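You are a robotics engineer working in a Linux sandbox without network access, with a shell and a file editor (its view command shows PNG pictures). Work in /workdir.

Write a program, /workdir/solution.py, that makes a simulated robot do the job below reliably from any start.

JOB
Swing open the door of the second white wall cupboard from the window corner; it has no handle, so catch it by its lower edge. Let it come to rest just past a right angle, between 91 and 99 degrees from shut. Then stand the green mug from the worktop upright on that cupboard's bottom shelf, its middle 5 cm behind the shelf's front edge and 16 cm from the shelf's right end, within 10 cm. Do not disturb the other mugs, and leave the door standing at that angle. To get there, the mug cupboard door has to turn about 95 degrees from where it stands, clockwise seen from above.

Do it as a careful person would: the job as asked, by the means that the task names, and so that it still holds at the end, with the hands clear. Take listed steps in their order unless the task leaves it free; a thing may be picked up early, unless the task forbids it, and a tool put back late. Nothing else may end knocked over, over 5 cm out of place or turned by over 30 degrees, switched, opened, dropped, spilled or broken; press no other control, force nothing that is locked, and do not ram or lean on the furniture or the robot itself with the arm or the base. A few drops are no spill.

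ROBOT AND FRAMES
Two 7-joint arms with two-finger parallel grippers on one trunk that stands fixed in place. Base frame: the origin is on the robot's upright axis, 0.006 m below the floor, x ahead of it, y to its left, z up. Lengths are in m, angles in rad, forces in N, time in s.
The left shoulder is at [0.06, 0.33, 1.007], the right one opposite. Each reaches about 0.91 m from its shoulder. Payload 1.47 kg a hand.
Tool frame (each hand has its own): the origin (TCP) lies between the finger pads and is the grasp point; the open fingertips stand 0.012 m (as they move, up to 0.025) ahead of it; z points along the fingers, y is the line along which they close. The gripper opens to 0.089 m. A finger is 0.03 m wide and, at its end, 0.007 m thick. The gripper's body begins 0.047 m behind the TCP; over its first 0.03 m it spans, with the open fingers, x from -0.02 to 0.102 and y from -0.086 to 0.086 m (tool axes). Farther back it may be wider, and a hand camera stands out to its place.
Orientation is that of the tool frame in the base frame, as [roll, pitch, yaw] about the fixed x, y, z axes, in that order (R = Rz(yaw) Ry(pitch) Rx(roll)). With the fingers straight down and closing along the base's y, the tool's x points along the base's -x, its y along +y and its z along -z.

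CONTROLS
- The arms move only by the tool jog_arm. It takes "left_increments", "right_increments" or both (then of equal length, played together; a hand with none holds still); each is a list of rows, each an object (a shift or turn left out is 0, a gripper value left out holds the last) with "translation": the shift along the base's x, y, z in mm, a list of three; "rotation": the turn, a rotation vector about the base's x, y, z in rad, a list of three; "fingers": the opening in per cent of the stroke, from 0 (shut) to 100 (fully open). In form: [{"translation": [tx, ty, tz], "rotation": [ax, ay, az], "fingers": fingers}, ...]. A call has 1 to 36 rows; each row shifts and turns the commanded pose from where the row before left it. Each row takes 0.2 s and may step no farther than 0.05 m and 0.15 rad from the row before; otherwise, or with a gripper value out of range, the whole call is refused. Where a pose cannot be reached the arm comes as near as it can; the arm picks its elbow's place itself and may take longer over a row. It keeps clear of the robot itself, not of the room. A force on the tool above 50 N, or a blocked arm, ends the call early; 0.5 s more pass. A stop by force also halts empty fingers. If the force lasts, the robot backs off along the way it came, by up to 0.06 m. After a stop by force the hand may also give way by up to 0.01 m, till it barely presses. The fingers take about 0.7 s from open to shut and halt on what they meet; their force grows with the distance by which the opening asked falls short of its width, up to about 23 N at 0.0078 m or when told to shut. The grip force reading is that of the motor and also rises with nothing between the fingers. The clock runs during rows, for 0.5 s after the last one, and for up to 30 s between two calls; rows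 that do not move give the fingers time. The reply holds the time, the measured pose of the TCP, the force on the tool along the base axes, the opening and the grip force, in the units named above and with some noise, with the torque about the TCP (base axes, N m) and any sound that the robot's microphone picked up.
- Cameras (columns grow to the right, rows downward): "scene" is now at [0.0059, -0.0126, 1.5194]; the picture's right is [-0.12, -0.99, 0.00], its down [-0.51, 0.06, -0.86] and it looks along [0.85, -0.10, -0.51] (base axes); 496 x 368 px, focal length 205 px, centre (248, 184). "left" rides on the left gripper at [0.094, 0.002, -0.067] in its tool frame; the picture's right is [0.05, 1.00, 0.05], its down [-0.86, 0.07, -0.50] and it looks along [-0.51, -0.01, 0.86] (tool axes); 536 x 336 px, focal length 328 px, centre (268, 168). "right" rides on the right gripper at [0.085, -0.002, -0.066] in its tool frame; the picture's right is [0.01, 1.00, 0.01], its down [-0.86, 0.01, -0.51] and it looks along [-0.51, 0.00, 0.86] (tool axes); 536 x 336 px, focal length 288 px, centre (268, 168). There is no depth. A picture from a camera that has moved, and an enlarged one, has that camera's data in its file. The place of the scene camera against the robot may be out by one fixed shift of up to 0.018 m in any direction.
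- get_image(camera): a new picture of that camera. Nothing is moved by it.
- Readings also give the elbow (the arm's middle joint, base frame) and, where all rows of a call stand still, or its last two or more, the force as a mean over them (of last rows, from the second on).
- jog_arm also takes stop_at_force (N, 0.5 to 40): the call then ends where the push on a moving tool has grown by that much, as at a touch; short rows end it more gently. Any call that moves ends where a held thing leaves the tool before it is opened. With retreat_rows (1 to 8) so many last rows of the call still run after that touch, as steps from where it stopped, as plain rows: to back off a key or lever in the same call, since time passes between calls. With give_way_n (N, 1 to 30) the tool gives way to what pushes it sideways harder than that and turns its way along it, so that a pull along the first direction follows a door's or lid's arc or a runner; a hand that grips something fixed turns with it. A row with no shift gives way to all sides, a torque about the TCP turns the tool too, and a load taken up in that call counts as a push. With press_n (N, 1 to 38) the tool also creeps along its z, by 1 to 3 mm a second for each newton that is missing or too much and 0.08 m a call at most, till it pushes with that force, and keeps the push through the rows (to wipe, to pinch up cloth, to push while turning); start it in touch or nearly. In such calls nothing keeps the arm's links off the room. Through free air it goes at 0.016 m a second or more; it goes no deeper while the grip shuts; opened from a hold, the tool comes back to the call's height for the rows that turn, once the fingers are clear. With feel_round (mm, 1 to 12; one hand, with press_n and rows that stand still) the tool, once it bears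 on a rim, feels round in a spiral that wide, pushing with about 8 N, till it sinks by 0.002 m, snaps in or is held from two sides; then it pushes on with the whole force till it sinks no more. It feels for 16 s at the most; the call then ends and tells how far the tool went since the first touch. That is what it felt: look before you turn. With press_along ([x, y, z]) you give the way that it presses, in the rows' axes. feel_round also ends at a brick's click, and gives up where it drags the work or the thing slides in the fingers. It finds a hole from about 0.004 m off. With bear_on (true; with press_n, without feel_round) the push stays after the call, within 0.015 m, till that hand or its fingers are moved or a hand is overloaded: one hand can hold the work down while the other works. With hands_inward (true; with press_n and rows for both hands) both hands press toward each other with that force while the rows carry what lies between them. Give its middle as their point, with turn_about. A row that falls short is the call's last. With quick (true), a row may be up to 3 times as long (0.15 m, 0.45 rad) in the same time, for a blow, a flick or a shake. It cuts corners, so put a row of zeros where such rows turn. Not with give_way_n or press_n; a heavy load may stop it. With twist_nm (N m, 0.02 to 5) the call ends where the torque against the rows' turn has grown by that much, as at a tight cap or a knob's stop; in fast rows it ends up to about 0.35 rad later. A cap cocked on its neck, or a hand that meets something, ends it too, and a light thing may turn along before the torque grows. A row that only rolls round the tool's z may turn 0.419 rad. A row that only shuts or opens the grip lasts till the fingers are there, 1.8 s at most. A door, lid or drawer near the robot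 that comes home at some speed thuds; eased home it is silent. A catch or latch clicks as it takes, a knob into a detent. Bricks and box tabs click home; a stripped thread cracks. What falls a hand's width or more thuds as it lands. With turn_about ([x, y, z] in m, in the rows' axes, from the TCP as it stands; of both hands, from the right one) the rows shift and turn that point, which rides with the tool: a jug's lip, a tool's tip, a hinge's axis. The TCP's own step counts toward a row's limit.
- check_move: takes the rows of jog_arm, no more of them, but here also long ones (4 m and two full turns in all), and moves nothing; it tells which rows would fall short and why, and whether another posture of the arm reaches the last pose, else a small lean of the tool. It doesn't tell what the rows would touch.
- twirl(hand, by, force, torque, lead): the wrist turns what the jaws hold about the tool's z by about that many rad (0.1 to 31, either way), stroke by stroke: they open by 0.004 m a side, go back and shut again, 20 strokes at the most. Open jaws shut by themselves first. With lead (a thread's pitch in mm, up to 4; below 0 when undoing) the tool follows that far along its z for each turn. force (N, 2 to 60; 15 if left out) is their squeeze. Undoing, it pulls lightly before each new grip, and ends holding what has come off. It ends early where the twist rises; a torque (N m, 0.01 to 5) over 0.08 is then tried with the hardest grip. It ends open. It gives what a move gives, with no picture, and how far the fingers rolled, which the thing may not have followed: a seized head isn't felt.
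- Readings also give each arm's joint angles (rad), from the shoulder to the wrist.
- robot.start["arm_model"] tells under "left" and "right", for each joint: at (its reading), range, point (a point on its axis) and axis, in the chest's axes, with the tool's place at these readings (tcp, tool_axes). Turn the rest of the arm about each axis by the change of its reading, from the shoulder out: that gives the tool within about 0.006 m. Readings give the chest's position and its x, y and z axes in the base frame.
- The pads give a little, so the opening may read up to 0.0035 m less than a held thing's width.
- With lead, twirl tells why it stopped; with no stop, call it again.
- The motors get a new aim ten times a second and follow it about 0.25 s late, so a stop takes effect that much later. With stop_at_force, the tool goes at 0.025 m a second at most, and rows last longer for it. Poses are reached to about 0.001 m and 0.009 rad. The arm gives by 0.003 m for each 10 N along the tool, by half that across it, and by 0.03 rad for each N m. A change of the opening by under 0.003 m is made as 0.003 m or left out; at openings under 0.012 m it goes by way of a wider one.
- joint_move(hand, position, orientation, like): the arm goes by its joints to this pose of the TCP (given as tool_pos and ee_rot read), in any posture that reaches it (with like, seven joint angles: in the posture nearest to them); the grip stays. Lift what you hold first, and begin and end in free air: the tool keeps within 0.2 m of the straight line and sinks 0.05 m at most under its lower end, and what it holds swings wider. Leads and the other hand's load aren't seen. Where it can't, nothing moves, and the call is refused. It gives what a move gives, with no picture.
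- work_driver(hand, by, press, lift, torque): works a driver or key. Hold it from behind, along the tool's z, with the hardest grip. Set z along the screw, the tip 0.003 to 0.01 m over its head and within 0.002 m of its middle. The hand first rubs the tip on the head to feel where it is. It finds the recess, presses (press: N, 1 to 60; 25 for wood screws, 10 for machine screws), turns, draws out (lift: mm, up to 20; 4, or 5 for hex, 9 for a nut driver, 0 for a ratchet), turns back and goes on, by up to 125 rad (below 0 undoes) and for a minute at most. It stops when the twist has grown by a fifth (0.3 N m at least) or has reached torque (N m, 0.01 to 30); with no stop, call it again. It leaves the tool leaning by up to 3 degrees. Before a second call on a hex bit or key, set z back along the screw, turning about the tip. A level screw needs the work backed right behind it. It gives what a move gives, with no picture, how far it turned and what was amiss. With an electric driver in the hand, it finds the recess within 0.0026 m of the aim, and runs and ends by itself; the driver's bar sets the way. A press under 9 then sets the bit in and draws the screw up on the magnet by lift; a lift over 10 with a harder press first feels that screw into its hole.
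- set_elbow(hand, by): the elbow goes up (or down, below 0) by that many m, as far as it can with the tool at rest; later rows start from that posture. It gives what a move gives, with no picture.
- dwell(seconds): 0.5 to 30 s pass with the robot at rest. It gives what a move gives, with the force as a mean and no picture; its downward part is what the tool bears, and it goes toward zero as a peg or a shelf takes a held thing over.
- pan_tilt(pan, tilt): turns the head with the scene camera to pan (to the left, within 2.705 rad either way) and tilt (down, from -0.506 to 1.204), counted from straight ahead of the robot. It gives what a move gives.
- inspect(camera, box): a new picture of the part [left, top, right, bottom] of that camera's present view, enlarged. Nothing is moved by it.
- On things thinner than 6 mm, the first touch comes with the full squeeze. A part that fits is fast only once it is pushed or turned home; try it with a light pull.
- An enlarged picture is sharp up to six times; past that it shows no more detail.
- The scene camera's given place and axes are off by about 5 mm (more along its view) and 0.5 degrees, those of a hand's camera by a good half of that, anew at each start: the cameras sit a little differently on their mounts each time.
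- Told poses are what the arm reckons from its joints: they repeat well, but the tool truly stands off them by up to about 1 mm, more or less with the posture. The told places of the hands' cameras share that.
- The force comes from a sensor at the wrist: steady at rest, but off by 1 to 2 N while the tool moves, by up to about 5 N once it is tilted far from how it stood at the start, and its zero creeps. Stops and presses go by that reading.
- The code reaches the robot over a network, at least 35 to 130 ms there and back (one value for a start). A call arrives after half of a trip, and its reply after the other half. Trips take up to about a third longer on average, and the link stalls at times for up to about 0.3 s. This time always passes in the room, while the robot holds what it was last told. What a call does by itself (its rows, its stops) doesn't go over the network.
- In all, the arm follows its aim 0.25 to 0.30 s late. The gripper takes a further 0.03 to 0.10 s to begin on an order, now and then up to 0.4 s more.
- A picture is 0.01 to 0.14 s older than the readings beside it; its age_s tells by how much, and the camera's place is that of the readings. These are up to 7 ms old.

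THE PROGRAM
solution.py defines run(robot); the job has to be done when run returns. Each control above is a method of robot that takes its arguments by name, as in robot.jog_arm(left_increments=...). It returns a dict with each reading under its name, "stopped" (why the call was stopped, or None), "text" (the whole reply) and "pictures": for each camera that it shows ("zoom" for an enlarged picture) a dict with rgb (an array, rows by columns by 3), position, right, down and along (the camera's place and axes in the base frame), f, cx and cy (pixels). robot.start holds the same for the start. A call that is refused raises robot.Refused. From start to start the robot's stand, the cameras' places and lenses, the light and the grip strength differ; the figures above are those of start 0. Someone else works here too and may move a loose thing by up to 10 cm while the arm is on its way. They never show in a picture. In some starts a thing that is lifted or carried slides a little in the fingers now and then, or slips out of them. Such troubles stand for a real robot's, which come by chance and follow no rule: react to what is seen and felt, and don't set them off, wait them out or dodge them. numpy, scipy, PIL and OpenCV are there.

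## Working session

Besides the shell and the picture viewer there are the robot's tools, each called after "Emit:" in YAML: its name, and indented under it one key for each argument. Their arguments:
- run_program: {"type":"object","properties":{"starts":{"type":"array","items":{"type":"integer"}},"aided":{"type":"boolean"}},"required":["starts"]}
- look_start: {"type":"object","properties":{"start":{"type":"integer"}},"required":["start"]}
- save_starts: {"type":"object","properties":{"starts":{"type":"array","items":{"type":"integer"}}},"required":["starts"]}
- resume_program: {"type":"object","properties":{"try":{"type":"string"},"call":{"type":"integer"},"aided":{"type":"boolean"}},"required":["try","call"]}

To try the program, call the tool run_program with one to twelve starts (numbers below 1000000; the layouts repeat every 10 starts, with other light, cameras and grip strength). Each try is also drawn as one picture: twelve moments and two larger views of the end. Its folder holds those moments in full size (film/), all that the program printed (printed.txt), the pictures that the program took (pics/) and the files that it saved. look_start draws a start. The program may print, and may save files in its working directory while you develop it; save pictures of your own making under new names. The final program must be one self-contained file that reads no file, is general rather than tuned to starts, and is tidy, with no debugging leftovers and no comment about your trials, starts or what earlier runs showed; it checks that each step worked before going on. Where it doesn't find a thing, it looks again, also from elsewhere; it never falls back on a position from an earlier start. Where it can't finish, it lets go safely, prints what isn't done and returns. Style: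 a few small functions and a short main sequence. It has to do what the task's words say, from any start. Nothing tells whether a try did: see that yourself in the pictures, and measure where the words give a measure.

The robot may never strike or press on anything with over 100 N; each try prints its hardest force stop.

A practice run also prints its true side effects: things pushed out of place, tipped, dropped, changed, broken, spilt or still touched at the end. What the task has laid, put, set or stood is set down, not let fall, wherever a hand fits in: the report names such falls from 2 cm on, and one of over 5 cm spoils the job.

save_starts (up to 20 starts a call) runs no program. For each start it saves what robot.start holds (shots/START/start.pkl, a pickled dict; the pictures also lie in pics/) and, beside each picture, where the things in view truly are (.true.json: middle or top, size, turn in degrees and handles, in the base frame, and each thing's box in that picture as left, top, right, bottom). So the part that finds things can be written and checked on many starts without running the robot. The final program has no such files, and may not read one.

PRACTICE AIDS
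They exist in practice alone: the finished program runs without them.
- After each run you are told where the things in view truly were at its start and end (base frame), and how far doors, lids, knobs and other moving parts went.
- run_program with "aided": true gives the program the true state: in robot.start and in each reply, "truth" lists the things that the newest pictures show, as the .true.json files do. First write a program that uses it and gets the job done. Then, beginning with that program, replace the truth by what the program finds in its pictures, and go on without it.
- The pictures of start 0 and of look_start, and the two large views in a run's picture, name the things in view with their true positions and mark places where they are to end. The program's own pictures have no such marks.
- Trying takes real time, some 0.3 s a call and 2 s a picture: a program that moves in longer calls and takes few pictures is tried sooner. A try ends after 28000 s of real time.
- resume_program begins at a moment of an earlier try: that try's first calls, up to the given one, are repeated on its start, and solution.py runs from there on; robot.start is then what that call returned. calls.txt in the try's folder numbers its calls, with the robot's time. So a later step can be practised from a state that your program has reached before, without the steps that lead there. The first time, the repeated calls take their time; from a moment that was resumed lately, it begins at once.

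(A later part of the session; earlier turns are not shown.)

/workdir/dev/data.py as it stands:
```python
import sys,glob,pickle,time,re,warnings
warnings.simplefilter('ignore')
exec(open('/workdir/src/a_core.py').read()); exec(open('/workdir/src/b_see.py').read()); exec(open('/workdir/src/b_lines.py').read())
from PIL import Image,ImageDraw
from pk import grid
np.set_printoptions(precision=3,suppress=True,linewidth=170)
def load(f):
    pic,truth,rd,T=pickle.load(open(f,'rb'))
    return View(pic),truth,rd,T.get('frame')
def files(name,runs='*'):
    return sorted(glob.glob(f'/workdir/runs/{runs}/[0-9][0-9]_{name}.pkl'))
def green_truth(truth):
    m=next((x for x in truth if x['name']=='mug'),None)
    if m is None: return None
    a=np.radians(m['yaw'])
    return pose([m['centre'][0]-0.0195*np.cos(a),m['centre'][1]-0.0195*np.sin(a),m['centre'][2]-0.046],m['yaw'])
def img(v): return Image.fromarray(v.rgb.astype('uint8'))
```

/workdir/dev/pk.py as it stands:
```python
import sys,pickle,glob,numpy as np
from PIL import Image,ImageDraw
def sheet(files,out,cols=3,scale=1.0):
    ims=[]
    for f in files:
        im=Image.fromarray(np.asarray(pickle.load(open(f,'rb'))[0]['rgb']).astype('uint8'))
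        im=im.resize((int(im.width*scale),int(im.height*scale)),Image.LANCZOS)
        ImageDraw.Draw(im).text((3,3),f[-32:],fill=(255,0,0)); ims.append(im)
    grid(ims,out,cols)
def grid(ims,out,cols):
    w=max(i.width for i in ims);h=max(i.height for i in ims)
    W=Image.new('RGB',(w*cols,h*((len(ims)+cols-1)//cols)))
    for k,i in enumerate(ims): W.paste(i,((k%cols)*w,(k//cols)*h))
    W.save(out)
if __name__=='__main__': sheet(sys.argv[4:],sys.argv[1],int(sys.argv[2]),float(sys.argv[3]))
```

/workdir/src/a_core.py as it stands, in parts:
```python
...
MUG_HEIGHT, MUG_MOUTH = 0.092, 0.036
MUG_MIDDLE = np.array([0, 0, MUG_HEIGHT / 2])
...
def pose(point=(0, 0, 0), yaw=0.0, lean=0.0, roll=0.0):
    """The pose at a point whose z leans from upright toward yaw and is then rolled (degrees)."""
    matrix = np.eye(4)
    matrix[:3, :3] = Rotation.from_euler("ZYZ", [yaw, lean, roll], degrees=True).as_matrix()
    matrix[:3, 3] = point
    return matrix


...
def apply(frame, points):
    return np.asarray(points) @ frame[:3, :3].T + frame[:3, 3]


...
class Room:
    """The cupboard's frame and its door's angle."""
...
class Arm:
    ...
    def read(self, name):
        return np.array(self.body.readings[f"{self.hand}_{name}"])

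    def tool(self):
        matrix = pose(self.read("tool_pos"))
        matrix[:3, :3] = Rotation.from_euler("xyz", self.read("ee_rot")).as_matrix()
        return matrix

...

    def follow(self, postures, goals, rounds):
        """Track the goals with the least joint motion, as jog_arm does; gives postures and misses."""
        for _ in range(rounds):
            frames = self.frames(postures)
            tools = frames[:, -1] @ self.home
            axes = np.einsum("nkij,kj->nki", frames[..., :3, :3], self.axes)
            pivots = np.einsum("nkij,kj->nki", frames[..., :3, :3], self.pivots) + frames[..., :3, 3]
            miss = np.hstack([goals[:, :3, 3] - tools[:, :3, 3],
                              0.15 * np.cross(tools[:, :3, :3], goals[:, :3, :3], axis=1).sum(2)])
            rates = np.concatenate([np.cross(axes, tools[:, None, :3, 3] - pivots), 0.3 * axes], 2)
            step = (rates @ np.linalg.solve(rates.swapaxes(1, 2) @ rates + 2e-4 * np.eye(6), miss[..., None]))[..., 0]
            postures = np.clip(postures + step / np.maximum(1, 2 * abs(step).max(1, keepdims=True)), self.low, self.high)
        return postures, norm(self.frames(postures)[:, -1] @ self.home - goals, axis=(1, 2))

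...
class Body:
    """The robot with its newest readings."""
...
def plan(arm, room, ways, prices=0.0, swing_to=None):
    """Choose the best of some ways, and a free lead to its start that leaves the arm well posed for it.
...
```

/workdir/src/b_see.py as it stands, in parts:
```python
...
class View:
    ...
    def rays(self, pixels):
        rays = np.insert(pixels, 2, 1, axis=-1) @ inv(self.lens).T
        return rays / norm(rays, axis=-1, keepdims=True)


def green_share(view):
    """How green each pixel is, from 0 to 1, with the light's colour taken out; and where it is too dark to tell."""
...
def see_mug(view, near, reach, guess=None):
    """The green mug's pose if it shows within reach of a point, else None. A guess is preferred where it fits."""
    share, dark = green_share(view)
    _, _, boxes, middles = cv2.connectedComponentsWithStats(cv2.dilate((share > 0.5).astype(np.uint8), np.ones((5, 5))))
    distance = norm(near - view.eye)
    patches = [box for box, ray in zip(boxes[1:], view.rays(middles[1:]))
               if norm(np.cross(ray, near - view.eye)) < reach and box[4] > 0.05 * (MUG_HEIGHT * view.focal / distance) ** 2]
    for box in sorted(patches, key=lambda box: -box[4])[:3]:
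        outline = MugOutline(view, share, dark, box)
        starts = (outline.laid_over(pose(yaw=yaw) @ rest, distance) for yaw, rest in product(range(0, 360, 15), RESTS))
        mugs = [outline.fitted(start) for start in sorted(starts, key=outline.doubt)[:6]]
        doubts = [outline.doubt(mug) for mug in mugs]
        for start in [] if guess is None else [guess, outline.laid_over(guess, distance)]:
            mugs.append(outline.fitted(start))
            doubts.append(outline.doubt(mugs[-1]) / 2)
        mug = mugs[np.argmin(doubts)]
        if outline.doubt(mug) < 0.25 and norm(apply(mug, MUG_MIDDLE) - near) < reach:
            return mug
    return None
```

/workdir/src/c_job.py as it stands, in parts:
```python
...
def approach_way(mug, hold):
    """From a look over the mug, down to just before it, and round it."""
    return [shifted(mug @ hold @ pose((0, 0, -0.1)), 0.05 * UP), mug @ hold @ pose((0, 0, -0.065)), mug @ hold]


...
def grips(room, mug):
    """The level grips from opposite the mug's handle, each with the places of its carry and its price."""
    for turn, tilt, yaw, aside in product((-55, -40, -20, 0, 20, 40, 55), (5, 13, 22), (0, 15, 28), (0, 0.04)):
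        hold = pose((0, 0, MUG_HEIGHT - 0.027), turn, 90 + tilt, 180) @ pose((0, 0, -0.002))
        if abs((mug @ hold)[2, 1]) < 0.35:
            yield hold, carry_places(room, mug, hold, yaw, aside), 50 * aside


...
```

Emit:
run_program:
  starts: [10,13,25,60,61,62]

```text
start 10: the program ran to its end; ended at 73 s after 20 calls; force stops 0; side effects: none; picture: runs/017_start10/film.png
truly, at the start (base frame, m): mug cupboard door middle [0.828, -0.242, 1.796], turned to 0.0 degrees (shut 0.0, open 100.0); mug middle [0.565, -0.387, 0.962], turned -40.0 degrees
truly, at the end (base frame, m): mug cupboard door middle [0.795, 0.163, 1.796], turned to 94.3 degrees (shut 0.0, open 100.0); mug middle [0.565, -0.387, 0.962], turned -40.0 degrees; kettle lid middle [0.816, -0.232, 1.131], turned to -0.0 degrees (shut 0.0, open 82.0); kettle middle [0.833, -0.255, 1.03], turned -52.0 degrees; kettle switch middle [0.773, -0.333, 0.954], turned to 0.0 degrees (shut 0.0, open 14.0)
truly, parts that move: mug cupboard door turns from 0 (shut) to 100 (open) degrees: 0 at the start, 0 to 94.3 on the way, 94.3 at the end; kettle lid turns from 0 (shut) to 82 (open) degrees: -0 at the start, -0 to -0 on the way, -0 at the end; kettle switch turns from 0 (shut) to 14 (open) degrees: 0 at the start, 0 to 0 on the way, 0 at the end
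Not done: the mug; the green mug is out of reach.

start 13: the program ran to its end; ended at 324 s after 114 calls; force stops 0; side effects: none; picture: runs/017_start13/film.png
truly, at the start (base frame, m): mug cupboard door middle [0.812, -0.327, 1.794], turned to 0.0 degrees (shut 0.0, open 100.0); mug middle [0.534, -0.444, 0.96], turned -46.0 degrees
truly, at the end (base frame, m): mug cupboard door middle [0.817, 0.077, 1.794], turned to 93.5 degrees (shut 0.0, open 100.0); mug middle [0.536, -0.424, 0.96], turned -28.0 degrees; kettle switch middle [0.746, -0.412, 0.952], turned to 0.0 degrees (shut 0.0, open 14.0); kettle base middle [0.798, -0.313, 0.926], turned -58.0 degrees; kettle middle [0.815, -0.34, 1.028], turned -58.0 degrees
truly, parts that move: mug cupboard door turns from 0 (shut) to 100 (open) degrees: 0 at the start, 0 to 93.5 on the way, 93.5 at the end; kettle lid turns from 0 (shut) to 82 (open) degrees: -0 at the start, -0 to -0 on the way, -0 at the end; kettle switch turns from 0 (shut) to 14 (open) degrees: 0 at the start, 0 to 0 on the way, 0 at the end
Not done: the mug; the green mug does not stand on the shelf.

start 25: the program ran to its end; ended at 141 s after 48 calls; force stops 0; side effects: none; picture: runs/017_start25/film.png
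truly, at the start (base frame, m): mug cupboard door middle [0.43, -0.728, 1.781], turned to 0.0 degrees (shut 0.0, open 100.0); mug middle [0.141, -0.643, 0.947], turned -85.0 degrees; kettle lid middle [0.428, -0.713, 1.116], turned to -0.0 degrees (shut 0.0, open 82.0)
truly, at the end (base frame, m): mug cupboard door middle [0.693, -0.419, 1.781], turned to 94.3 degrees (shut 0.0, open 100.0); mug middle [0.351, -0.818, 1.39], turned -29.0 degrees; mug middle [0.474, -0.797, 1.39], turned -174.0 degrees; teacup middle [0.272, -0.817, 1.671], turned -149.0 degrees; mug middle [0.322, -0.925, 1.39], turned -176.0 degrees; teacup middle [0.449, -0.8, 1.671], turned 163.0 degrees; mug middle [0.482, -0.912, 1.39], turned -173.0 degrees; teacup middle [0.379, -0.944, 1.671], turned -148.0 degrees; mug middle [0.629, -0.783, 1.39], turned -175.0 degrees; teacup middle [0.603, -0.786, 1.671], turned -157.0 degrees; kettle lid middle [0.428, -0.713, 1.116], turned to -0.0 degrees (shut 0.0, open 82.0); teacup middle [0.516, -0.965, 1.671], turned -137.0 degrees; mug middle [0.639, -0.898, 1.39], turned -173.0 degrees; teacup middle [0.62, -0.891, 1.671], turned 144.0 degrees
truly, parts that move: mug cupboard door turns from 0 (shut) to 100 (open) degrees: 0 at the start, 0 to 94.3 on the way, 94.3 at the end; kettle lid turns from 0 (shut) to 82 (open) degrees: -0 at the start, -0 to -0 on the way, -0 at the end; kettle switch turns from 0 (shut) to 14 (open) degrees: 0 at the start, 0 to 0 on the way, 0 at the end
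Done: the mug stands on the shelf and the door at 95 degrees.

start 60: the program ran to its end; ended at 113 s after 35 calls; force stops 0; side effects: none; picture: runs/017_start60/film.png
truly, at the start (base frame, m): mug cupboard door middle [0.828, -0.242, 1.796], turned to 0.0 degrees (shut 0.0, open 100.0); mug middle [0.565, -0.387, 0.962], turned -40.0 degrees
truly, at the end (base frame, m): mug cupboard door middle [0.789, 0.157, 1.796], turned to 92.7 degrees (shut 0.0, open 100.0); mug middle [0.829, -0.349, 1.405], turned 43.0 degrees; mug middle [0.892, -0.457, 1.405], turned -131.0 degrees; mug middle [0.908, -0.259, 1.405], turned -129.0 degrees; teacup middle [0.779, -0.429, 1.686], turned -101.0 degrees; teacup middle [0.864, -0.319, 1.686], turned -89.0 degrees; mug middle [0.995, -0.334, 1.405], turned -128.0 degrees; kettle lid middle [0.816, -0.232, 1.131], turned to -0.0 degrees (shut 0.0, open 82.0); teacup middle [0.91, -0.483, 1.686], turned -131.0 degrees; mug middle [1.007, -0.139, 1.405], turned -130.0 degrees; teacup middle [0.99, -0.32, 1.686], turned -159.0 degrees
truly, parts that move: mug cupboard door turns from 0 (shut) to 100 (open) degrees: 0 at the start, 0 to 92.7 on the way, 92.7 at the end; kettle lid turns from 0 (shut) to 82 (open) degrees: -0 at the start, -0 to -0 on the way, -0 at the end; kettle switch turns from 0 (shut) to 14 (open) degrees: 0 at the start, 0 to 0 on the way, 0 at the end; dishwasher start button slides from 0 (shut) to 2 (open) mm: -0 at the start, -0 to -0 on the way, -0 at the end
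Done: the mug stands on the shelf and the door at 92 degrees.

start 61: the program ran to its end; ended at 345 s after 118 calls; force stops 0; side effects: none; picture: runs/017_start61/film.png
truly, at the start (base frame, m): mug cupboard door middle [0.386, -0.839, 1.784], turned to 0.0 degrees (shut 0.0, open 100.0); mug middle [0.105, -0.73, 0.95], turned -90.0 degrees
truly, at the end (base frame, m): mug cupboard door middle [0.675, -0.553, 1.784], turned to 94.3 degrees (shut 0.0, open 100.0); mug middle [0.093, -0.718, 0.95], turned -93.0 degrees
truly, parts that move: mug cupboard door turns from 0 (shut) to 100 (open) degrees: 0 at the start, 0 to 94.3 on the way, 94.3 at the end; kettle lid turns from 0 (shut) to 82 (open) degrees: -0 at the start, -0 to -0 on the way, -0 at the end; kettle switch turns from 0 (shut) to 14 (open) degrees: 0 at the start, 0 to 0 on the way, 0 at the end
Not done: the mug; the green mug does not stand on the shelf.

start 62: the program ran to its end; ended at 114 s after 35 calls; force stops 0; side effects: none; picture: runs/017_start62/film.png
truly, at the start (base frame, m): mug cupboard door middle [0.423, -0.829, 1.797], turned to 0.0 degrees (shut 0.0, open 100.0); mug middle [0.138, -0.734, 0.964], turned -87.0 degrees
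truly, at the end (base frame, m): mug cupboard door middle [0.698, -0.529, 1.797], turned to 94.4 degrees (shut 0.0, open 100.0); mug middle [0.343, -0.912, 1.407], turned -16.0 degrees; teacup middle [0.311, -0.91, 1.688], turned -178.0 degrees; mug middle [0.465, -0.899, 1.407], turned -176.0 degrees; mug middle [0.309, -1.022, 1.407], turned -178.0 degrees; teacup middle [0.448, -0.887, 1.688], turned 169.0 degrees; teacup middle [0.278, -1.018, 1.688], turned 179.0 degrees; mug middle [0.469, -1.014, 1.407], turned -175.0 degrees; teacup middle [0.411, -1.019, 1.688], turned 128.0 degrees; mug middle [0.62, -0.89, 1.407], turned -177.0 degrees; kettle lid middle [0.422, -0.814, 1.133], turned to -0.0 degrees (shut 0.0, open 82.0); teacup middle [0.596, -0.899, 1.688], turned -164.0 degrees; mug middle [0.627, -1.006, 1.407], turned -175.0 degrees
truly, parts that move: mug cupboard door turns from 0 (shut) to 100 (open) degrees: 0 at the start, 0 to 94.4 on the way, 94.4 at the end; kettle lid turns from 0 (shut) to 82 (open) degrees: -0 at the start, -0 to -0 on the way, -0 at the end; kettle switch turns from 0 (shut) to 14 (open) degrees: 0 at the start, 0 to 0 on the way, 0 at the end
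Done: the mug stands on the shelf and the door at 94 degrees.
```

```bash
cd /workdir/runs && for s in 10 25 60; do echo == $s; cat 017_start$s/log.txt; done; for s in 13 61; do echo == $s; head -42 017_start$s/log.txt; done
```

```text
== 10
   1.5 see_cupboard (array([ 0.999, -0.033,  1.331]), -40.13)
   1.5 find_cupboard 
   1.5 plan ('right', 10.3, 6)
   1.5 plan_swing [ 95.     0.43  60.   102.92]
   1.5 plan ('left', 1126.7, 32)
   1.5 plan_swing [80.    0.37 60.   13.88]
  35.4 STOP stopped in row 34 (right hand): the force on the tool changed by as much as was asked; the commanded pose now  [-2.5 -2.2 -4.6]
  35.4 touch True [-0.     0.     0.011]
  35.4 see_corner ((array([ 0.999, -0.033,  1.34 ]), -40.13), (array([ 0.997, -0.028,  1.34 ]), -39.83))
  55.8 see_door 94.25
  57.5 plan ('right', 1.1, 6)
  63.8 see_mug ('pic 4', '[-0.125 -0.552 -0.425] x[ 1.    0.03 -0.02] z[0.02 0.01 1.  ]')
  63.8 plan ('right', 11.6, 22)
  73.3 SHORT (array([-0.011,  0.181,  0.195]), array([0.124, 0.927, 1.594])) [ 3.061 -0.661 -1.45   1.044  1.747 -1.653 -2.669]
== 25
   1.6 see_cupboard (array([ 0.705, -0.685,  1.312]), -85.02)
   1.6 find_cupboard 
   1.6 plan ('right', 12.4, 10)
   1.6 plan_swing [ 95.     0.37  60.   110.88]
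   1.6 plan ('left', 1345.3, 28)
   1.6 plan_swing [80.    0.43 60.   22.08]
  36.0 STOP stopped in row 35 (right hand): the force on the tool changed by as much as was asked; the commanded pose now  [ 0.1  0.1 -1.5]
  36.0 touch True [0.    0.    0.014]
  36.0 see_corner ((array([ 0.705, -0.685,  1.324]), -85.02), (array([ 0.705, -0.686,  1.324]), -84.22))
  55.3 see_door 95.0
  56.9 plan ('right', 1.1, 5)
  65.2 see_mug ('pic 4', '[-0.121 -0.554 -0.422] x[ 1.   -0.03 -0.02] z[ 0.02 -0.02  1.  ]')
  65.2 plan ('right', 5.3, 13)
  77.3 see_mug ('pic 5', '[-0.119 -0.549 -0.42 ] x[ 1.   -0.02 -0.  ] z[-0.   -0.02  1.  ]')
  81.3 see_mug ('pic 6', '[-0.119 -0.551 -0.421] x[ 1.   -0.02  0.01] z[-0.01 -0.    1.  ]')
  85.1 see_mug ('pic 7', '[-0.12  -0.548 -0.42 ] x[ 1.   -0.02  0.  ] z[-0.   -0.03  1.  ]')
  85.1 close_in True
  87.3 take_mug ('hold', array([ 0.53, -0.76, -0.37]), 'width', 0.0785, 'in', '[ 0.076 -0.418  0.114] x[0.37 0.   0.93] z[ 0.93  0.   -0.37]')
  89.0 STOP stopped in row 5 (right hand): the held thing left the tool; the commanded pose is now the measured one [-0.3  0.1  0. ]
  90.4 carry [-0.121 -0.554 -0.216] x[ 0.22 -0.33  0.92] z[ 0.51 -0.77 -0.4 ]
  90.4 see_mug ('pic 8', None)
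  91.9 plan ('right', 1.1, 3)
  98.1 see_mug ('pic 9', '[-0.124 -0.551 -0.42 ] x[ 1.   -0.02 -0.02] z[ 0.02 -0.03  1.  ]')
  98.1 plan ('right', 1.6, 12)
 106.0 see_mug ('pic 10', '[-0.123 -0.549 -0.42 ] x[ 1.   -0.01  0.  ] z[-0.   -0.02  1.  ]')
 109.9 see_mug ('pic 11', '[-0.123 -0.551 -0.421] x[ 1.   -0.01  0.01] z[-0.01 -0.    1.  ]')
 113.6 see_mug ('pic 12', '[-0.125 -0.548 -0.42 ] x[ 1.   -0.01  0.  ] z[-0.   -0.03  1.  ]')
 113.6 close_in True
 115.8 take_mug ('hold', array([ 0.53, -0.76, -0.37]), 'width', 0.078, 'in', '[ 0.076 -0.378  0.114] x[0.37 0.   0.93] z[ 0.93  0.   -0.37]')
 122.5 see_mug ('pic 13', '[-0.123 -0.378  0.042] x[ 0.63  0.78 -0.  ] z[ 0.01 -0.    1.  ]')
 135.9 STOP stopped in row 16 (right hand): the force on the tool changed by as much as was asked; the commanded pose now  [ 0.1 -0.4  0. ]
 135.9 touch True [-0.001  0.     0.006]
 138.9 carry [-0.052 -0.386  0.147] x[0.37 0.03 0.93] z[ 0.93  0.06 -0.37]
 138.9 see_mug ('pic 14', '[ 0.078 -0.379  0.023] x[0.59 0.8  0.  ] z[-0. -0.  1.]')
 140.5 see_door 95.0
== 60
   1.5 see_cupboard (array([ 0.994, -0.007,  1.34 ]), -39.05)
   1.5 find_cupboard 
   1.5 plan ('right', 12.8, 14)
   1.5 plan_swing [ 93.5    0.48  60.   103.34]
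   1.5 plan ('left', 931.8, 1)
   1.5 plan_swing [95.    0.48 60.   34.59]
  35.5 STOP stopped in row 30 (right hand): the force on the tool changed by as much as was asked; the commanded pose now  [ 0.2 -1.9  0.5]
  35.5 touch True [ 0.    -0.001  0.001]
  35.5 see_corner ((array([ 0.994, -0.007,  1.34 ]), -39.05), (array([ 0.994, -0.021,  1.34 ]), -39.65))
  57.9 see_door 92.5
  59.5 plan ('right', 1.1, 9)
  65.9 see_mug ('pic 4', '[-0.115 -0.559 -0.427] x[ 1.    0.01 -0.01] z[0.01 0.   1.  ]')
  65.9 plan ('right', 16.9, 4)
  77.5 see_mug ('pic 5', '[-0.12  -0.553 -0.427] x[ 1.   -0.02 -0.01] z[ 0.01 -0.01  1.  ]')
  81.1 see_mug ('pic 6', '[-0.119 -0.555 -0.426] x[ 1.   -0.03 -0.  ] z[ 0.   -0.01  1.  ]')
  84.9 see_mug ('pic 7', '[-0.12  -0.553 -0.425] x[ 1.   -0.02 -0.  ] z[ 0.   -0.02  1.  ]')
  84.9 close_in True
  87.2 take_mug ('hold', array([ 0.57, -0.82, -0.09]), 'width', 0.0781, 'in', '[ 0.076 -0.379  0.113] x[0.08 0.04 1.  ] z[ 0.88  0.47 -0.09]')
  94.2 see_mug ('pic 8', '[-0.123 -0.429  0.048] x[0.16 0.99 0.  ] z[ 0.02 -0.01  1.  ]')
 108.2 STOP stopped in row 18 (right hand): the force on the tool changed by as much as was asked; the commanded pose now  [ 0.2 -1.4  0.5]
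 108.2 touch True [-0.    -0.001  0.001]
 111.2 carry [-0.044 -0.447  0.092] x[0.06 0.05 1.  ] z[ 0.86  0.5  -0.08]
 111.2 see_mug ('pic 9', '[ 0.079 -0.379  0.017] x[ 0.13  0.99 -0.  ] z[0.02 0.   1.  ]')
 112.9 see_door 92.5
== 13
   1.5 see_cupboard (array([ 1.009, -0.118,  1.334]), -46.06)
   1.5 find_cupboard 
   1.5 plan ('right', 10.0, 6)
   1.5 plan_swing [ 95.     0.43  60.   104.28]
   1.5 plan ('left', 970.4, 2)
   1.5 plan_swing [95.    0.48 60.   55.61]
  36.1 STOP stopped in row 33 (right hand): the force on the tool changed by as much as was asked; the commanded pose now  [-0.8  0.5 -0.5]
  36.1 touch True [ 0.001 -0.     0.005]
  36.1 see_corner ((array([ 1.009, -0.118,  1.338]), -46.06), (array([ 0.997, -0.128,  1.338]), -45.26))
  56.6 see_door 94.25
  58.3 plan ('right', 1.1, 7)
  65.8 see_mug ('pic 4', '[-0.124 -0.55  -0.424] x[ 1.   -0.01 -0.02] z[ 0.02 -0.02  1.  ]')
  65.8 plan ('right', 9.5, 10)
  78.5 see_mug ('pic 5', '[-0.121 -0.545 -0.423] x[ 1.   -0.04 -0.01] z[ 0.01 -0.02  1.  ]')
  82.2 see_mug ('pic 6', '[-0.121 -0.546 -0.423] x[ 1.   -0.03 -0.01] z[ 0.01 -0.    1.  ]')
  86.1 see_mug ('pic 7', '[-0.121 -0.545 -0.421] x[ 1.   -0.03 -0.  ] z[ 0.   -0.02  1.  ]')
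  86.1 close_in True
  88.3 take_mug ('hold', array([ 0.56, -0.8 , -0.22]), 'width', 0.0785, 'in', '[ 0.076 -0.379  0.113] x[0.2  0.11 0.97] z[ 0.86  0.46 -0.22]')
  95.1 see_mug ('pic 8', None)
 107.6 STOP stopped in row 27 (right hand): the force on the tool changed by as much as was asked; the commanded pose now  [-0.2  0.6 -0.6]
 107.6 touch True [-0.001  0.     0.003]
 110.9 carry [-0.202 -0.438 -0.321] x[ 0.14 -0.2   0.97] z[ 0.55 -0.8  -0.25]
 110.9 see_mug ('pic 9', None)
 111.8 plan ('right', 2.8, 3)
 119.7 see_mug ('pic 10', '[-0.127 -0.552 -0.425] x[ 1.   -0.08 -0.03] z[ 0.02 -0.02  1.  ]')
 119.7 plan ('right', 4.5, 46)
 127.5 see_mug ('pic 11', '[-0.127 -0.552 -0.423] x[ 1.   -0.07 -0.01] z[ 0.01 -0.01  1.  ]')
 131.5 see_mug ('pic 12', '[-0.126 -0.551 -0.422] x[ 1.   -0.08 -0.  ] z[ 0.   -0.01  1.  ]')
 135.2 see_mug ('pic 13', '[-0.126 -0.552 -0.421] x[ 1.   -0.07 -0.  ] z[ 0. -0.  1.]')
 135.2 close_in True
 137.2 take_mug ('hold', array([ 0.92, -0.33, -0.22]), 'width', 0.0781, 'in', '[ 0.076 -0.379  0.113] x[0.2  0.11 0.97] z[ 0.86  0.46 -0.22]')
 144.1 see_mug ('pic 14', None)
 156.0 STOP stopped in row 25 (right hand): the force on the tool changed by as much as was asked; the commanded pose now  [-0.4  0.7  0.1]
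 156.0 touch True [0.    0.    0.007]
 159.0 carry [-0.25  -0.497 -0.318] x[ 0.23 -0.11  0.97] z[ 0.88 -0.4  -0.26]
 159.0 see_mug ('pic 15', None)
 160.0 plan ('right', 1.7, 2)
 166.8 see_mug ('pic 16', '[-0.127 -0.55  -0.424] x[ 1.   -0.02 -0.01] z[ 0.01 -0.01  1.  ]')
 166.8 plan ('right', 4.4, 46)
 174.5 see_mug ('pic 17', '[-0.128 -0.549 -0.423] x[ 1.   -0.   -0.01] z[ 0.01 -0.01  1.  ]')
 178.4 see_mug ('pic 18', '[-0.127 -0.549 -0.423] x[ 1.   -0.01 -0.  ] z[ 0.   -0.02  1.  ]')
 182.1 see_mug ('pic 19', '[-0.128 -0.549 -0.422] x[ 1.    0.01 -0.01] z[ 0.01 -0.01  1.  ]')
== 61
   1.5 see_cupboard (array([ 0.653, -0.818,  1.315]), -90.53)
   1.5 find_cupboard 
   1.5 plan ('right', 9.1, 10)
   1.5 plan_swing [ 95.     0.37  60.   104.28]
   1.5 plan ('left', 1488.2, 26)
   1.5 plan_swing [80.    0.48 60.   61.22]
  36.6 STOP stopped in row 36 (right hand): the force on the tool changed by as much as was asked; the commanded pose now  [ 1.4  0.  -0.3]
  36.6 touch True [-0.     0.     0.014]
  36.6 see_corner ((array([ 0.653, -0.818,  1.328]), -90.53), (array([ 0.661, -0.828,  1.328]), -89.73))
  56.2 see_door 94.5
  57.9 plan ('right', 1.2, 3)
  67.7 see_mug ('pic 4', '[-0.121 -0.554 -0.425] x[ 1.   -0.02 -0.02] z[ 0.02 -0.02  1.  ]')
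  67.7 plan ('right', 1.9, 12)
  75.4 see_mug ('pic 5', '[-0.122 -0.551 -0.423] x[ 1.   -0.02 -0.01] z[ 0.01 -0.02  1.  ]')
  79.3 see_mug ('pic 6', '[-0.121 -0.553 -0.424] x[ 1.   -0.02  0.  ] z[-0.   -0.01  1.  ]')
  83.2 see_mug ('pic 7', '[-0.122 -0.55  -0.422] x[ 1.   -0.01 -0.01] z[ 0.01 -0.03  1.  ]')
  83.2 close_in True
  85.5 take_mug ('hold', array([ 0.53, -0.76, -0.37]), 'width', 0.078, 'in', '[ 0.076 -0.378  0.114] x[0.37 0.   0.93] z[ 0.93  0.   -0.37]')
  92.3 see_mug ('pic 8', None)
 105.0 STOP stopped in row 27 (right hand): the force on the tool changed by as much as was asked; the commanded pose now  [-0.1  0.  -0.5]
 105.0 touch True [ 0.    -0.001  0.002]
 108.1 carry [-0.194 -0.448 -0.301] x[ 0.22 -0.33  0.92] z[ 0.52 -0.76 -0.4 ]
 108.1 see_mug ('pic 9', None)
 108.9 plan ('right', 0.9, 2)
 115.2 see_mug ('pic 10', '[-0.122 -0.557 -0.426] x[ 1.   -0.03 -0.01] z[ 0.01 -0.01  1.  ]')
 115.2 plan ('right', 2.1, 12)
 122.7 see_mug ('pic 11', '[-0.122 -0.554 -0.424] x[ 1.   -0.03 -0.01] z[ 0.01 -0.02  1.  ]')
 126.6 see_mug ('pic 12', '[-0.12  -0.555 -0.424] x[ 1.   -0.02  0.01] z[-0.01 -0.    1.  ]')
 130.4 see_mug ('pic 13', '[-0.122 -0.551 -0.422] x[ 1.   -0.02 -0.01] z[ 0.01 -0.04  1.  ]')
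 130.4 close_in True
 132.8 take_mug ('hold', array([ 0.53, -0.76, -0.37]), 'width', 0.078, 'in', '[ 0.076 -0.378  0.114] x[0.37 0.   0.93] z[ 0.93  0.   -0.37]')
 139.6 see_mug ('pic 14', None)
 152.0 STOP stopped in row 27 (right hand): the force on the tool changed by as much as was asked; the commanded pose now  [ 0.5 -0.6 -0.9]
 152.0 touch True [-0.     0.     0.001]
 155.2 carry [-0.192 -0.448 -0.305] x[ 0.21 -0.32  0.92] z[ 0.5  -0.77 -0.39]
 155.2 see_mug ('pic 15', None)
 156.1 plan ('right', 0.9, 0)
 162.8 see_mug ('pic 16', '[-0.124 -0.558 -0.426] x[ 1.   -0.03 -0.02] z[ 0.02 -0.02  1.  ]')
 162.8 plan ('right', 2.1, 12)
 170.5 see_mug ('pic 17', '[-0.124 -0.556 -0.423] x[ 1.   -0.04 -0.01] z[ 0.01 -0.01  1.  ]')
 174.3 see_mug ('pic 18', '[-0.122 -0.557 -0.424] x[ 1.   -0.03  0.  ] z[-0. -0.  1.]')
 178.0 see_mug ('pic 19', '[-0.124 -0.553 -0.422] x[ 1.   -0.03 -0.01] z[ 0.01 -0.05  1.  ]')
```

```bash
cd /workdir/dev && cat > /tmp/r.py <<'E'
import sys; sys.path.insert(0,'/workdir/dev')
from data import *
exec(open('/workdir/src/c_job.py').read())
class Fake:
    def __init__(s,start): s.start=start
v,t,rd,T=load('/workdir/runs/017_start10/04_right.pkl')
b=Body(Fake(rd)); a=b.right; r=Room(T); r.door=94.25
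mug=see_mug(v,apply(T,[-0.12,-0.5,-0.38]),0.3)
holds,carries,prices=zip(*grips(r,mug))
c,k,lead=plan(a,r,[[*approach_way(mug,h),*p@h] for h,p in zip(holds,carries)],prices)
print(c,k,a.low,a.high); q=a.read('joint angles')[None]; print(q[0])
for g in lead:
    q,e=a.follow(q,g[None],4); print(q[0],e.round(4),apply(inv(T),g[:3,3]))
for s,n in ((13,8),(61,8)):
    v,t,rd,T=load(f'/workdir/runs/017_start{s}/{n:02d}_right.pkl'); b=Body(Fake(rd)); tool=b.right.tool()
    print([see_mug(v,apply(tool,[-0.018,0,0.008]),reach) is not None for reach in (0.03,0.05,0.08)])
E
python /tmp/r.py; cat ../runs/017_start10/calls.txt | tail -5; grep -rn "check_move" *.py | head
```

```text
11.62828202294308 22 [-3.054 -2.025 -3.054  0.45  -3.054 -1.658 -3.054] [3.054 2.059 3.054 3.159 3.054 3.107 3.054]
[ 0.731 -0.681  0.223  2.581  1.93  -1.044 -1.372]
[ 0.738 -0.619  0.167  2.486  1.809 -0.848 -1.316] [0.] [-0.313 -0.523 -0.155]
[ 0.746 -0.56   0.109  2.391  1.689 -0.65  -1.265] [0.] [-0.315 -0.46  -0.122]
[ 0.759 -0.505  0.046  2.295  1.578 -0.45  -1.222] [0.] [-0.323 -0.406 -0.089]
[ 0.787 -0.45  -0.025  2.177  1.562 -0.254 -1.274] [0.001] [-0.334 -0.363 -0.058]
[ 0.75  -0.414 -0.053  2.131  1.299 -0.032 -1.053] [0.001] [-0.349 -0.329 -0.033]
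[ 0.713 -0.371 -0.073  2.043  1.217  0.187 -1.006] [0.] [-0.366 -0.307 -0.016]
[ 0.69  -0.335 -0.1    1.964  1.12   0.395 -0.94 ] [0.] [-0.383 -0.294 -0.008]
[ 0.668 -0.303 -0.124  1.893  1.018  0.597 -0.861] [0.] [-0.399 -0.291 -0.01 ]
[ 0.645 -0.278 -0.142  1.829  0.912  0.79  -0.771] [0.] [-0.411 -0.297 -0.021]
[ 0.621 -0.259 -0.153  1.773  0.802  0.974 -0.67 ] [0.] [-0.418 -0.311 -0.038]
[ 0.597 -0.247 -0.157  1.726  0.689  1.148 -0.559] [0.] [-0.42  -0.333 -0.058]
[ 0.571 -0.24  -0.156  1.688  0.572  1.311 -0.439] [0.] [-0.416 -0.361 -0.08 ]
[ 0.543 -0.238 -0.15   1.658  0.451  1.46  -0.312] [0.] [-0.406 -0.395 -0.101]
[ 0.512 -0.24  -0.14   1.639  0.328  1.595 -0.179] [0.] [-0.391 -0.432 -0.119]
[ 0.479 -0.243 -0.127  1.631  0.201  1.711 -0.044] [0.] [-0.372 -0.472 -0.135]
[ 0.442 -0.245 -0.112  1.634  0.071  1.803  0.093] [0.] [-0.348 -0.511 -0.148]
[ 0.404 -0.241 -0.096  1.65  -0.063  1.866  0.235] [0.] [-0.322 -0.548 -0.16 ]
[ 0.365 -0.227 -0.077  1.679 -0.2    1.898  0.387] [0.] [-0.294 -0.579 -0.172]
[ 0.332 -0.199 -0.055  1.717 -0.339  1.9    0.56 ] [0.] [-0.264 -0.603 -0.185]
[ 0.309 -0.153 -0.028  1.761 -0.478  1.879  0.764] [0.] [-0.236 -0.616 -0.2  ]
[ 0.301 -0.087  0.006  1.803 -0.619  1.849  1.007] [0.] [-0.21  -0.616 -0.218]
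[ 0.316 -0.003  0.045  1.839 -0.766  1.825  1.291] [0.] [-0.191 -0.602 -0.237]
[ 0.358  0.098  0.084  1.867 -0.918  1.82   1.609] [0.] [-0.18  -0.575 -0.258]
[ 0.429  0.213  0.121  1.888 -1.073  1.843  1.952] [0.] [-0.183 -0.535 -0.279]
[ 0.527  0.336  0.149  1.905 -1.226  1.895  2.308] [0.] [-0.203 -0.488 -0.3  ]
[False, False, False]
[False, False, False]
16 57.5 s jog_arm
17 63.8 s jog_arm
18 63.9 s get_image
19 71.1 s jog_arm
20 73.3 s jog_arm
e4.py:23:    print(robot.check_move(left_increments=[{'translation':[100,0,0]},{'translation':[800,0,0]}]))
```

View /workdir/runs/017_start10/film.png

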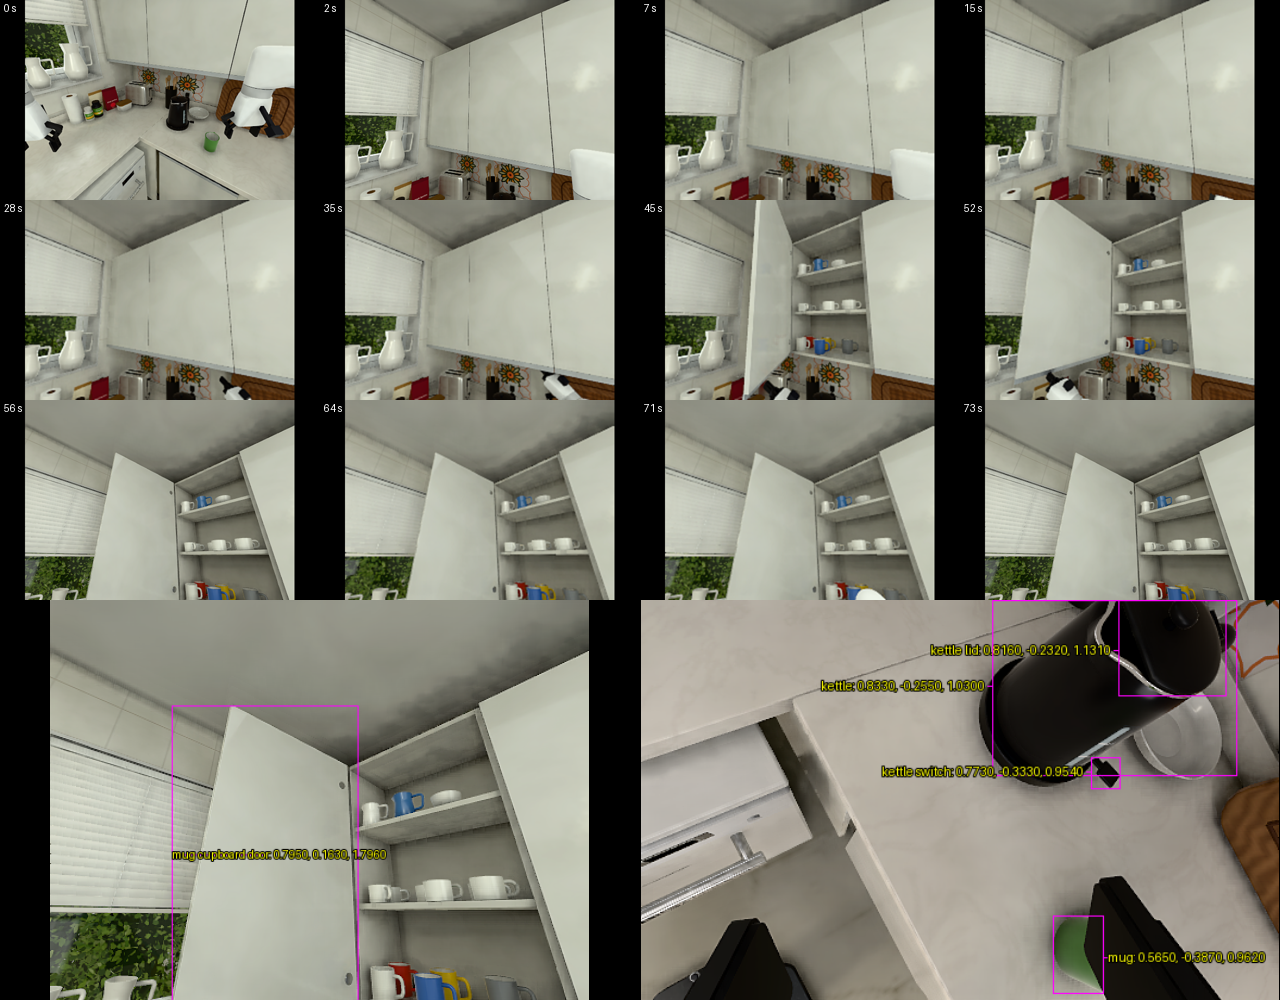

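```bash
cd /workdir/dev && cat > /tmp/r.py <<'E'
import sys; sys.path.insert(0,'/workdir/dev')
from data import *
ims=[]
for s,n in ((13,8),(61,8),(25,13),(60,8)):
    v,t,rd,T=load(f'/workdir/runs/017_start{s}/{n:02d}_right.pkl')
    sh,dk=green_share(v); ims+= [img(v), Image.fromarray((np.dstack([sh,sh,dk*0.5])*255).astype('uint8'))]
grid(ims,'/tmp/m.png',4)
E
python /tmp/r.py; grep -A12 -m1 "row" ../runs/00*/printed.txt | grep -i -m5 "short\|posture"
```

```text
../runs/007_start1/printed.txt:{'stopped': None, 'text': 'left hand would fall short: row 2 (row 2: the arm is stretched; short by 0.644 m and 0.0 rad; no clear posture reaches the last pose from here)', 'left hand would fall short': 'row 2 (row 2: the arm is stretched; short by 0.644 m and 0.0 rad; no clear posture reaches the last pose from here)', 'truth': [{'name': 'mug cupboard door', 'centre': [0.386, -0.839, 1.784], 'handles': [[0.228, -0.831, 1.325]], 'moves': 'turns', 'axis': [0.0, 0.0, -1.0], 'pivot': [0.663, -0.83, 1.329], 'now': 0.0, 'shut_open': [0.0, 100.0]}, {'name': 'mug', 'centre': [0.105, -0.73, 0.95], 'size': [0.117, 0.078, 0.092], 'yaw': -90.0, 'tilt': 0, 'foot_top_z': [0.904, 0.996], 'handles': [[0.106, -0.782, 0.957]]}], 'pictures': {}}
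```

View /tmp/m.png

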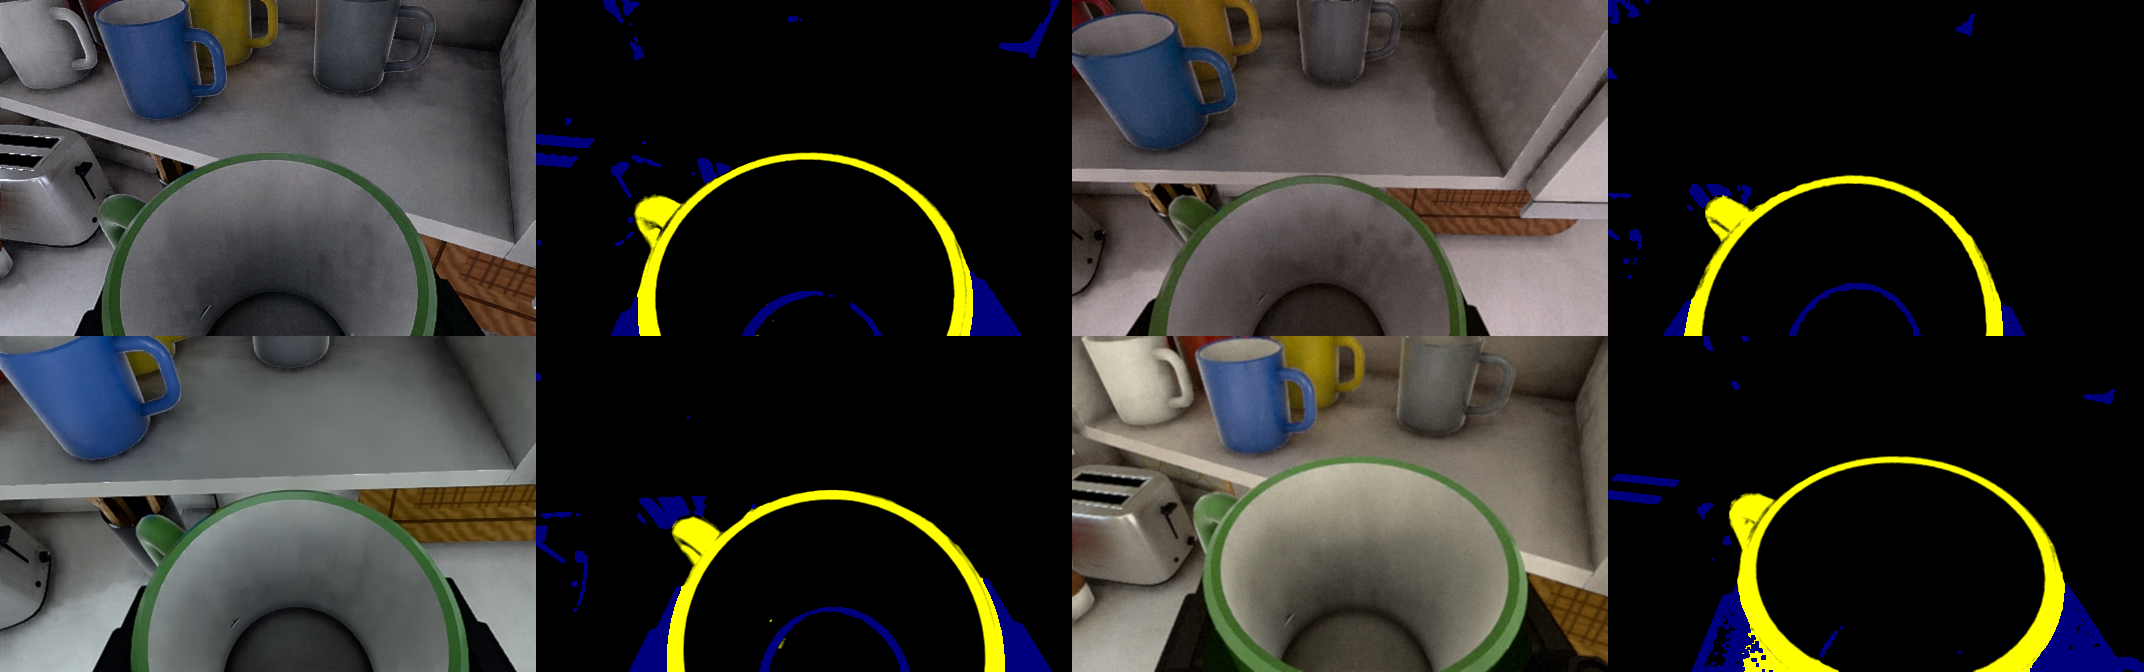

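```bash
cd /workdir/dev && cat > /tmp/r.py <<'E'
import sys; sys.path.insert(0,'/workdir/dev')
from data import *
class Fake:
    def __init__(s,start): s.start=start
for s,n,turn,tilt in ((13,8,-55,13),(61,8,-55,22),(25,13,-55,22),(60,8,-55,5)):
    v,t,rd,T=load(f'/workdir/runs/017_start{s}/{n:02d}_right.pkl'); b=Body(Fake(rd)); tool=b.right.tool()
    g=tool@inv(pose((0, 0, MUG_HEIGHT - 0.027), turn, 90 + tilt, 180) @ pose((0, 0, -0.002))); near=apply(g,MUG_MIDDLE)
    share,dark=green_share(v); _, _, boxes, middles = cv2.connectedComponentsWithStats(cv2.dilate((share > 0.5).astype(np.uint8), np.ones((5, 5))))
    print(boxes[1:,4], norm(np.cross(v.rays(middles[1:]),near-v.eye),axis=1), [see_mug(v,near,reach,g) is not None for reach in (0.03,0.05,0.08)])
E
python /tmp/r.py
```

```text
[10453] [0.035] [False, True, True]
[8856] [0.036] [False, True, True]
[10884    35    42] [0.03  0.023 0.017] [True, True, True]
[14798] [0.021] [True, True, True]
```

```bash
cd /workdir && python - <<'E'
p='/workdir/src/b_see.py'; s=open(p).read()
s=s.replace("""    patches = [box for box, ray in zip(boxes[1:], view.rays(middles[1:]))
               if norm(np.cross(ray, near - view.eye)) < reach and box[4] > 0.05 * (MUG_HEIGHT * view.focal / distance) ** 2]
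    for box in sorted(patches, key=lambda box: -box[4])[:3]:
""","""    close = norm(np.cross(view.rays(middles[1:]), near - view.eye), axis=1) < reach + MUG_HEIGHT / 2
    large = boxes[1:, 4] > 0.03 * (MUG_HEIGHT * view.focal / distance) ** 2
    for box in sorted(boxes[1:][close & large], key=lambda box: -box[4])[:3]:
""")
open(p,'w').write(s)
p='/workdir/src/a_core.py'; s=open(p).read()
s=s.replace("""    def follow(self, postures, goals, rounds):
        \"\"\"Track the goals with the least joint motion, as jog_arm does; gives postures and misses.\"\"\"
        for _ in range(rounds):
            frames = self.frames(postures)
            tools = frames[:, -1] @ self.home
            axes = np.einsum("nkij,kj->nki", frames[..., :3, :3], self.axes)
            pivots = np.einsum("nkij,kj->nki", frames[..., :3, :3], self.pivots) + frames[..., :3, 3]
""","""    def rates(self, postures):
        \"\"\"The tool's poses, and how each joint shifts and turns it there.\"\"\"
        frames = self.frames(postures)
        tools = frames[:, -1] @ self.home
        axes = np.einsum("nkij,kj->nki", frames[..., :3, :3], self.axes)
        pivots = np.einsum("nkij,kj->nki", frames[..., :3, :3], self.pivots) + frames[..., :3, 3]
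        return tools, np.concatenate([np.cross(axes, tools[:, None, :3, 3] - pivots), 0.3 * axes], 2)

    def follow(self, postures, goals, rounds):
        \"\"\"Track the goals with the least joint motion, as jog_arm does; gives postures and misses.\"\"\"
        for _ in range(rounds):
            tools, rates = self.rates(postures)
""")
s=s.replace("""            rates = np.concatenate([np.cross(axes, tools[:, None, :3, 3] - pivots), 0.3 * axes], 2)
            step""","""            step""")
open(p,'w').write(s)
E
cd dev; cat > /tmp/r.py <<'E'
import sys; sys.path.insert(0,'/workdir/dev')
from data import *
exec(open('/workdir/src/c_job.py').read())
class Fake:
    def __init__(s,start): s.start=start
v,t,rd,T=load('/workdir/runs/017_start10/04_right.pkl')
b=Body(Fake(rd)); a=b.right; r=Room(T); r.door=94.25
mug=see_mug(v,apply(T,[-0.12,-0.5,-0.38]),0.3)
holds,carries,prices=zip(*grips(r,mug)); ways=[[*approach_way(mug,h),*p@h] for h,p in zip(holds,carries)]
c,k,lead=plan(a,r,ways,prices)
q=a.read('joint angles')[None]
for g in lead+ways[k]:
    q,e=a.follow(q,g[None],4); print(q[0],np.linalg.svd(a.rates(q)[1],compute_uv=False)[0,-2:])
print(a.pivots,a.axes,a.zero)
E
python /tmp/r.py
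```

```text
[ 0.738 -0.619  0.167  2.486  1.809 -0.848 -1.316] [0.143 0.077]
[ 0.746 -0.56   0.109  2.391  1.689 -0.65  -1.265] [0.144 0.052]
[ 0.759 -0.505  0.046  2.295  1.578 -0.45  -1.222] [0.148 0.028]
[ 0.787 -0.45  -0.025  2.177  1.562 -0.254 -1.274] [0.152 0.006]
[ 0.75  -0.414 -0.053  2.131  1.299 -0.032 -1.053] [0.153 0.024]
[ 0.713 -0.371 -0.073  2.043  1.217  0.187 -1.006] [0.149 0.048]
[ 0.69  -0.335 -0.1    1.964  1.12   0.395 -0.94 ] [0.141 0.072]
[ 0.668 -0.303 -0.124  1.893  1.018  0.597 -0.861] [0.132 0.094]
[ 0.645 -0.278 -0.142  1.829  0.912  0.79  -0.771] [0.127 0.111]
[ 0.621 -0.259 -0.153  1.773  0.802  0.974 -0.67 ] [0.139 0.113]
[ 0.597 -0.247 -0.157  1.726  0.689  1.148 -0.559] [0.156 0.109]
[ 0.571 -0.24  -0.156  1.688  0.572  1.311 -0.439] [0.172 0.107]
[ 0.543 -0.238 -0.15   1.658  0.451  1.46  -0.312] [0.187 0.106]
[ 0.512 -0.24  -0.14   1.639  0.328  1.595 -0.179] [0.199 0.108]
[ 0.479 -0.243 -0.127  1.631  0.201  1.711 -0.044] [0.21 0.11]
[ 0.442 -0.245 -0.112  1.634  0.071  1.803  0.093] [0.218 0.113]
[ 0.404 -0.241 -0.096  1.65  -0.063  1.866  0.235] [0.223 0.117]
[ 0.365 -0.227 -0.077  1.679 -0.2    1.898  0.387] [0.227 0.122]
[ 0.332 -0.199 -0.055  1.717 -0.339  1.9    0.56 ] [0.229 0.125]
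[ 0.309 -0.153 -0.028  1.761 -0.478  1.879  0.764] [0.23  0.128]
[ 0.301 -0.087  0.006  1.803 -0.619  1.849  1.007] [0.23 0.13]
[ 0.316 -0.003  0.045  1.839 -0.766  1.825  1.291] [0.229 0.131]
[ 0.358  0.098  0.084  1.867 -0.918  1.82   1.609] [0.228 0.132]
[ 0.429  0.213  0.121  1.888 -1.073  1.843  1.952] [0.227 0.133]
[ 0.527  0.336  0.149  1.905 -1.226  1.895  2.308] [0.226 0.135]
[ 0.527  0.336  0.149  1.905 -1.226  1.895  2.308] [0.226 0.135]
[ 0.477  0.387  0.118  1.984 -1.249  1.793  2.412] [0.221 0.138]
[ 0.387  0.342  0.06   2.07  -1.336  1.672  2.418] [0.21  0.141]
[ 0.389  0.246  0.062  2.06  -1.34   1.697  2.313] [0.211 0.141]
[ 0.393  0.132  0.064  2.007 -1.355  1.735  2.149] [0.212 0.139]
[ 0.396  0.057  0.065  1.91  -1.379  1.772  1.98 ] [0.215 0.135]
[ 0.396 -0.091  0.067  1.95  -1.462  1.569  1.845] [0.196 0.135]
[ 0.393 -0.208  0.035  1.945 -1.505  1.319  1.707] [0.175 0.133]
[ 0.397 -0.276 -0.033  1.887 -1.494  1.036  1.556] [0.158 0.124]
[ 0.421 -0.283 -0.136  1.777 -1.392  0.744  1.358] [0.152 0.101]
[ 0.491 -0.229 -0.281  1.628 -1.106  0.482  1.026] [0.144 0.075]
[ 0.484 -0.028 -0.424  1.456 -0.882  0.348  0.863] [0.139 0.057]
[ 0.381  0.217 -0.468  1.227 -0.451  0.276  0.545] [0.113 0.052]
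[ 0.151  0.546 -0.357  0.761 -0.085  0.388  0.265] [0.096 0.041]
[[ 0.06  -0.33   1.007]
 [ 0.06  -0.33   1.007]
 [-0.022 -0.507  1.225]
 [ 0.016 -0.487  1.255]
 [ 0.262 -0.37   1.476]
 [ 0.262 -0.37   1.476]
 [ 0.327 -0.33   1.379]] [[ 0.     0.     1.   ]
 [-0.907  0.421  0.   ]
 [-0.281 -0.605  0.745]
 [-0.631  0.701  0.332]
 [ 0.758  0.465  0.458]
 [-0.524  0.852  0.   ]
 [ 0.     0.    -1.   ]] [ 1.136 -0.73  -0.52   1.725 -0.382  2.046 -2.59 ]
```

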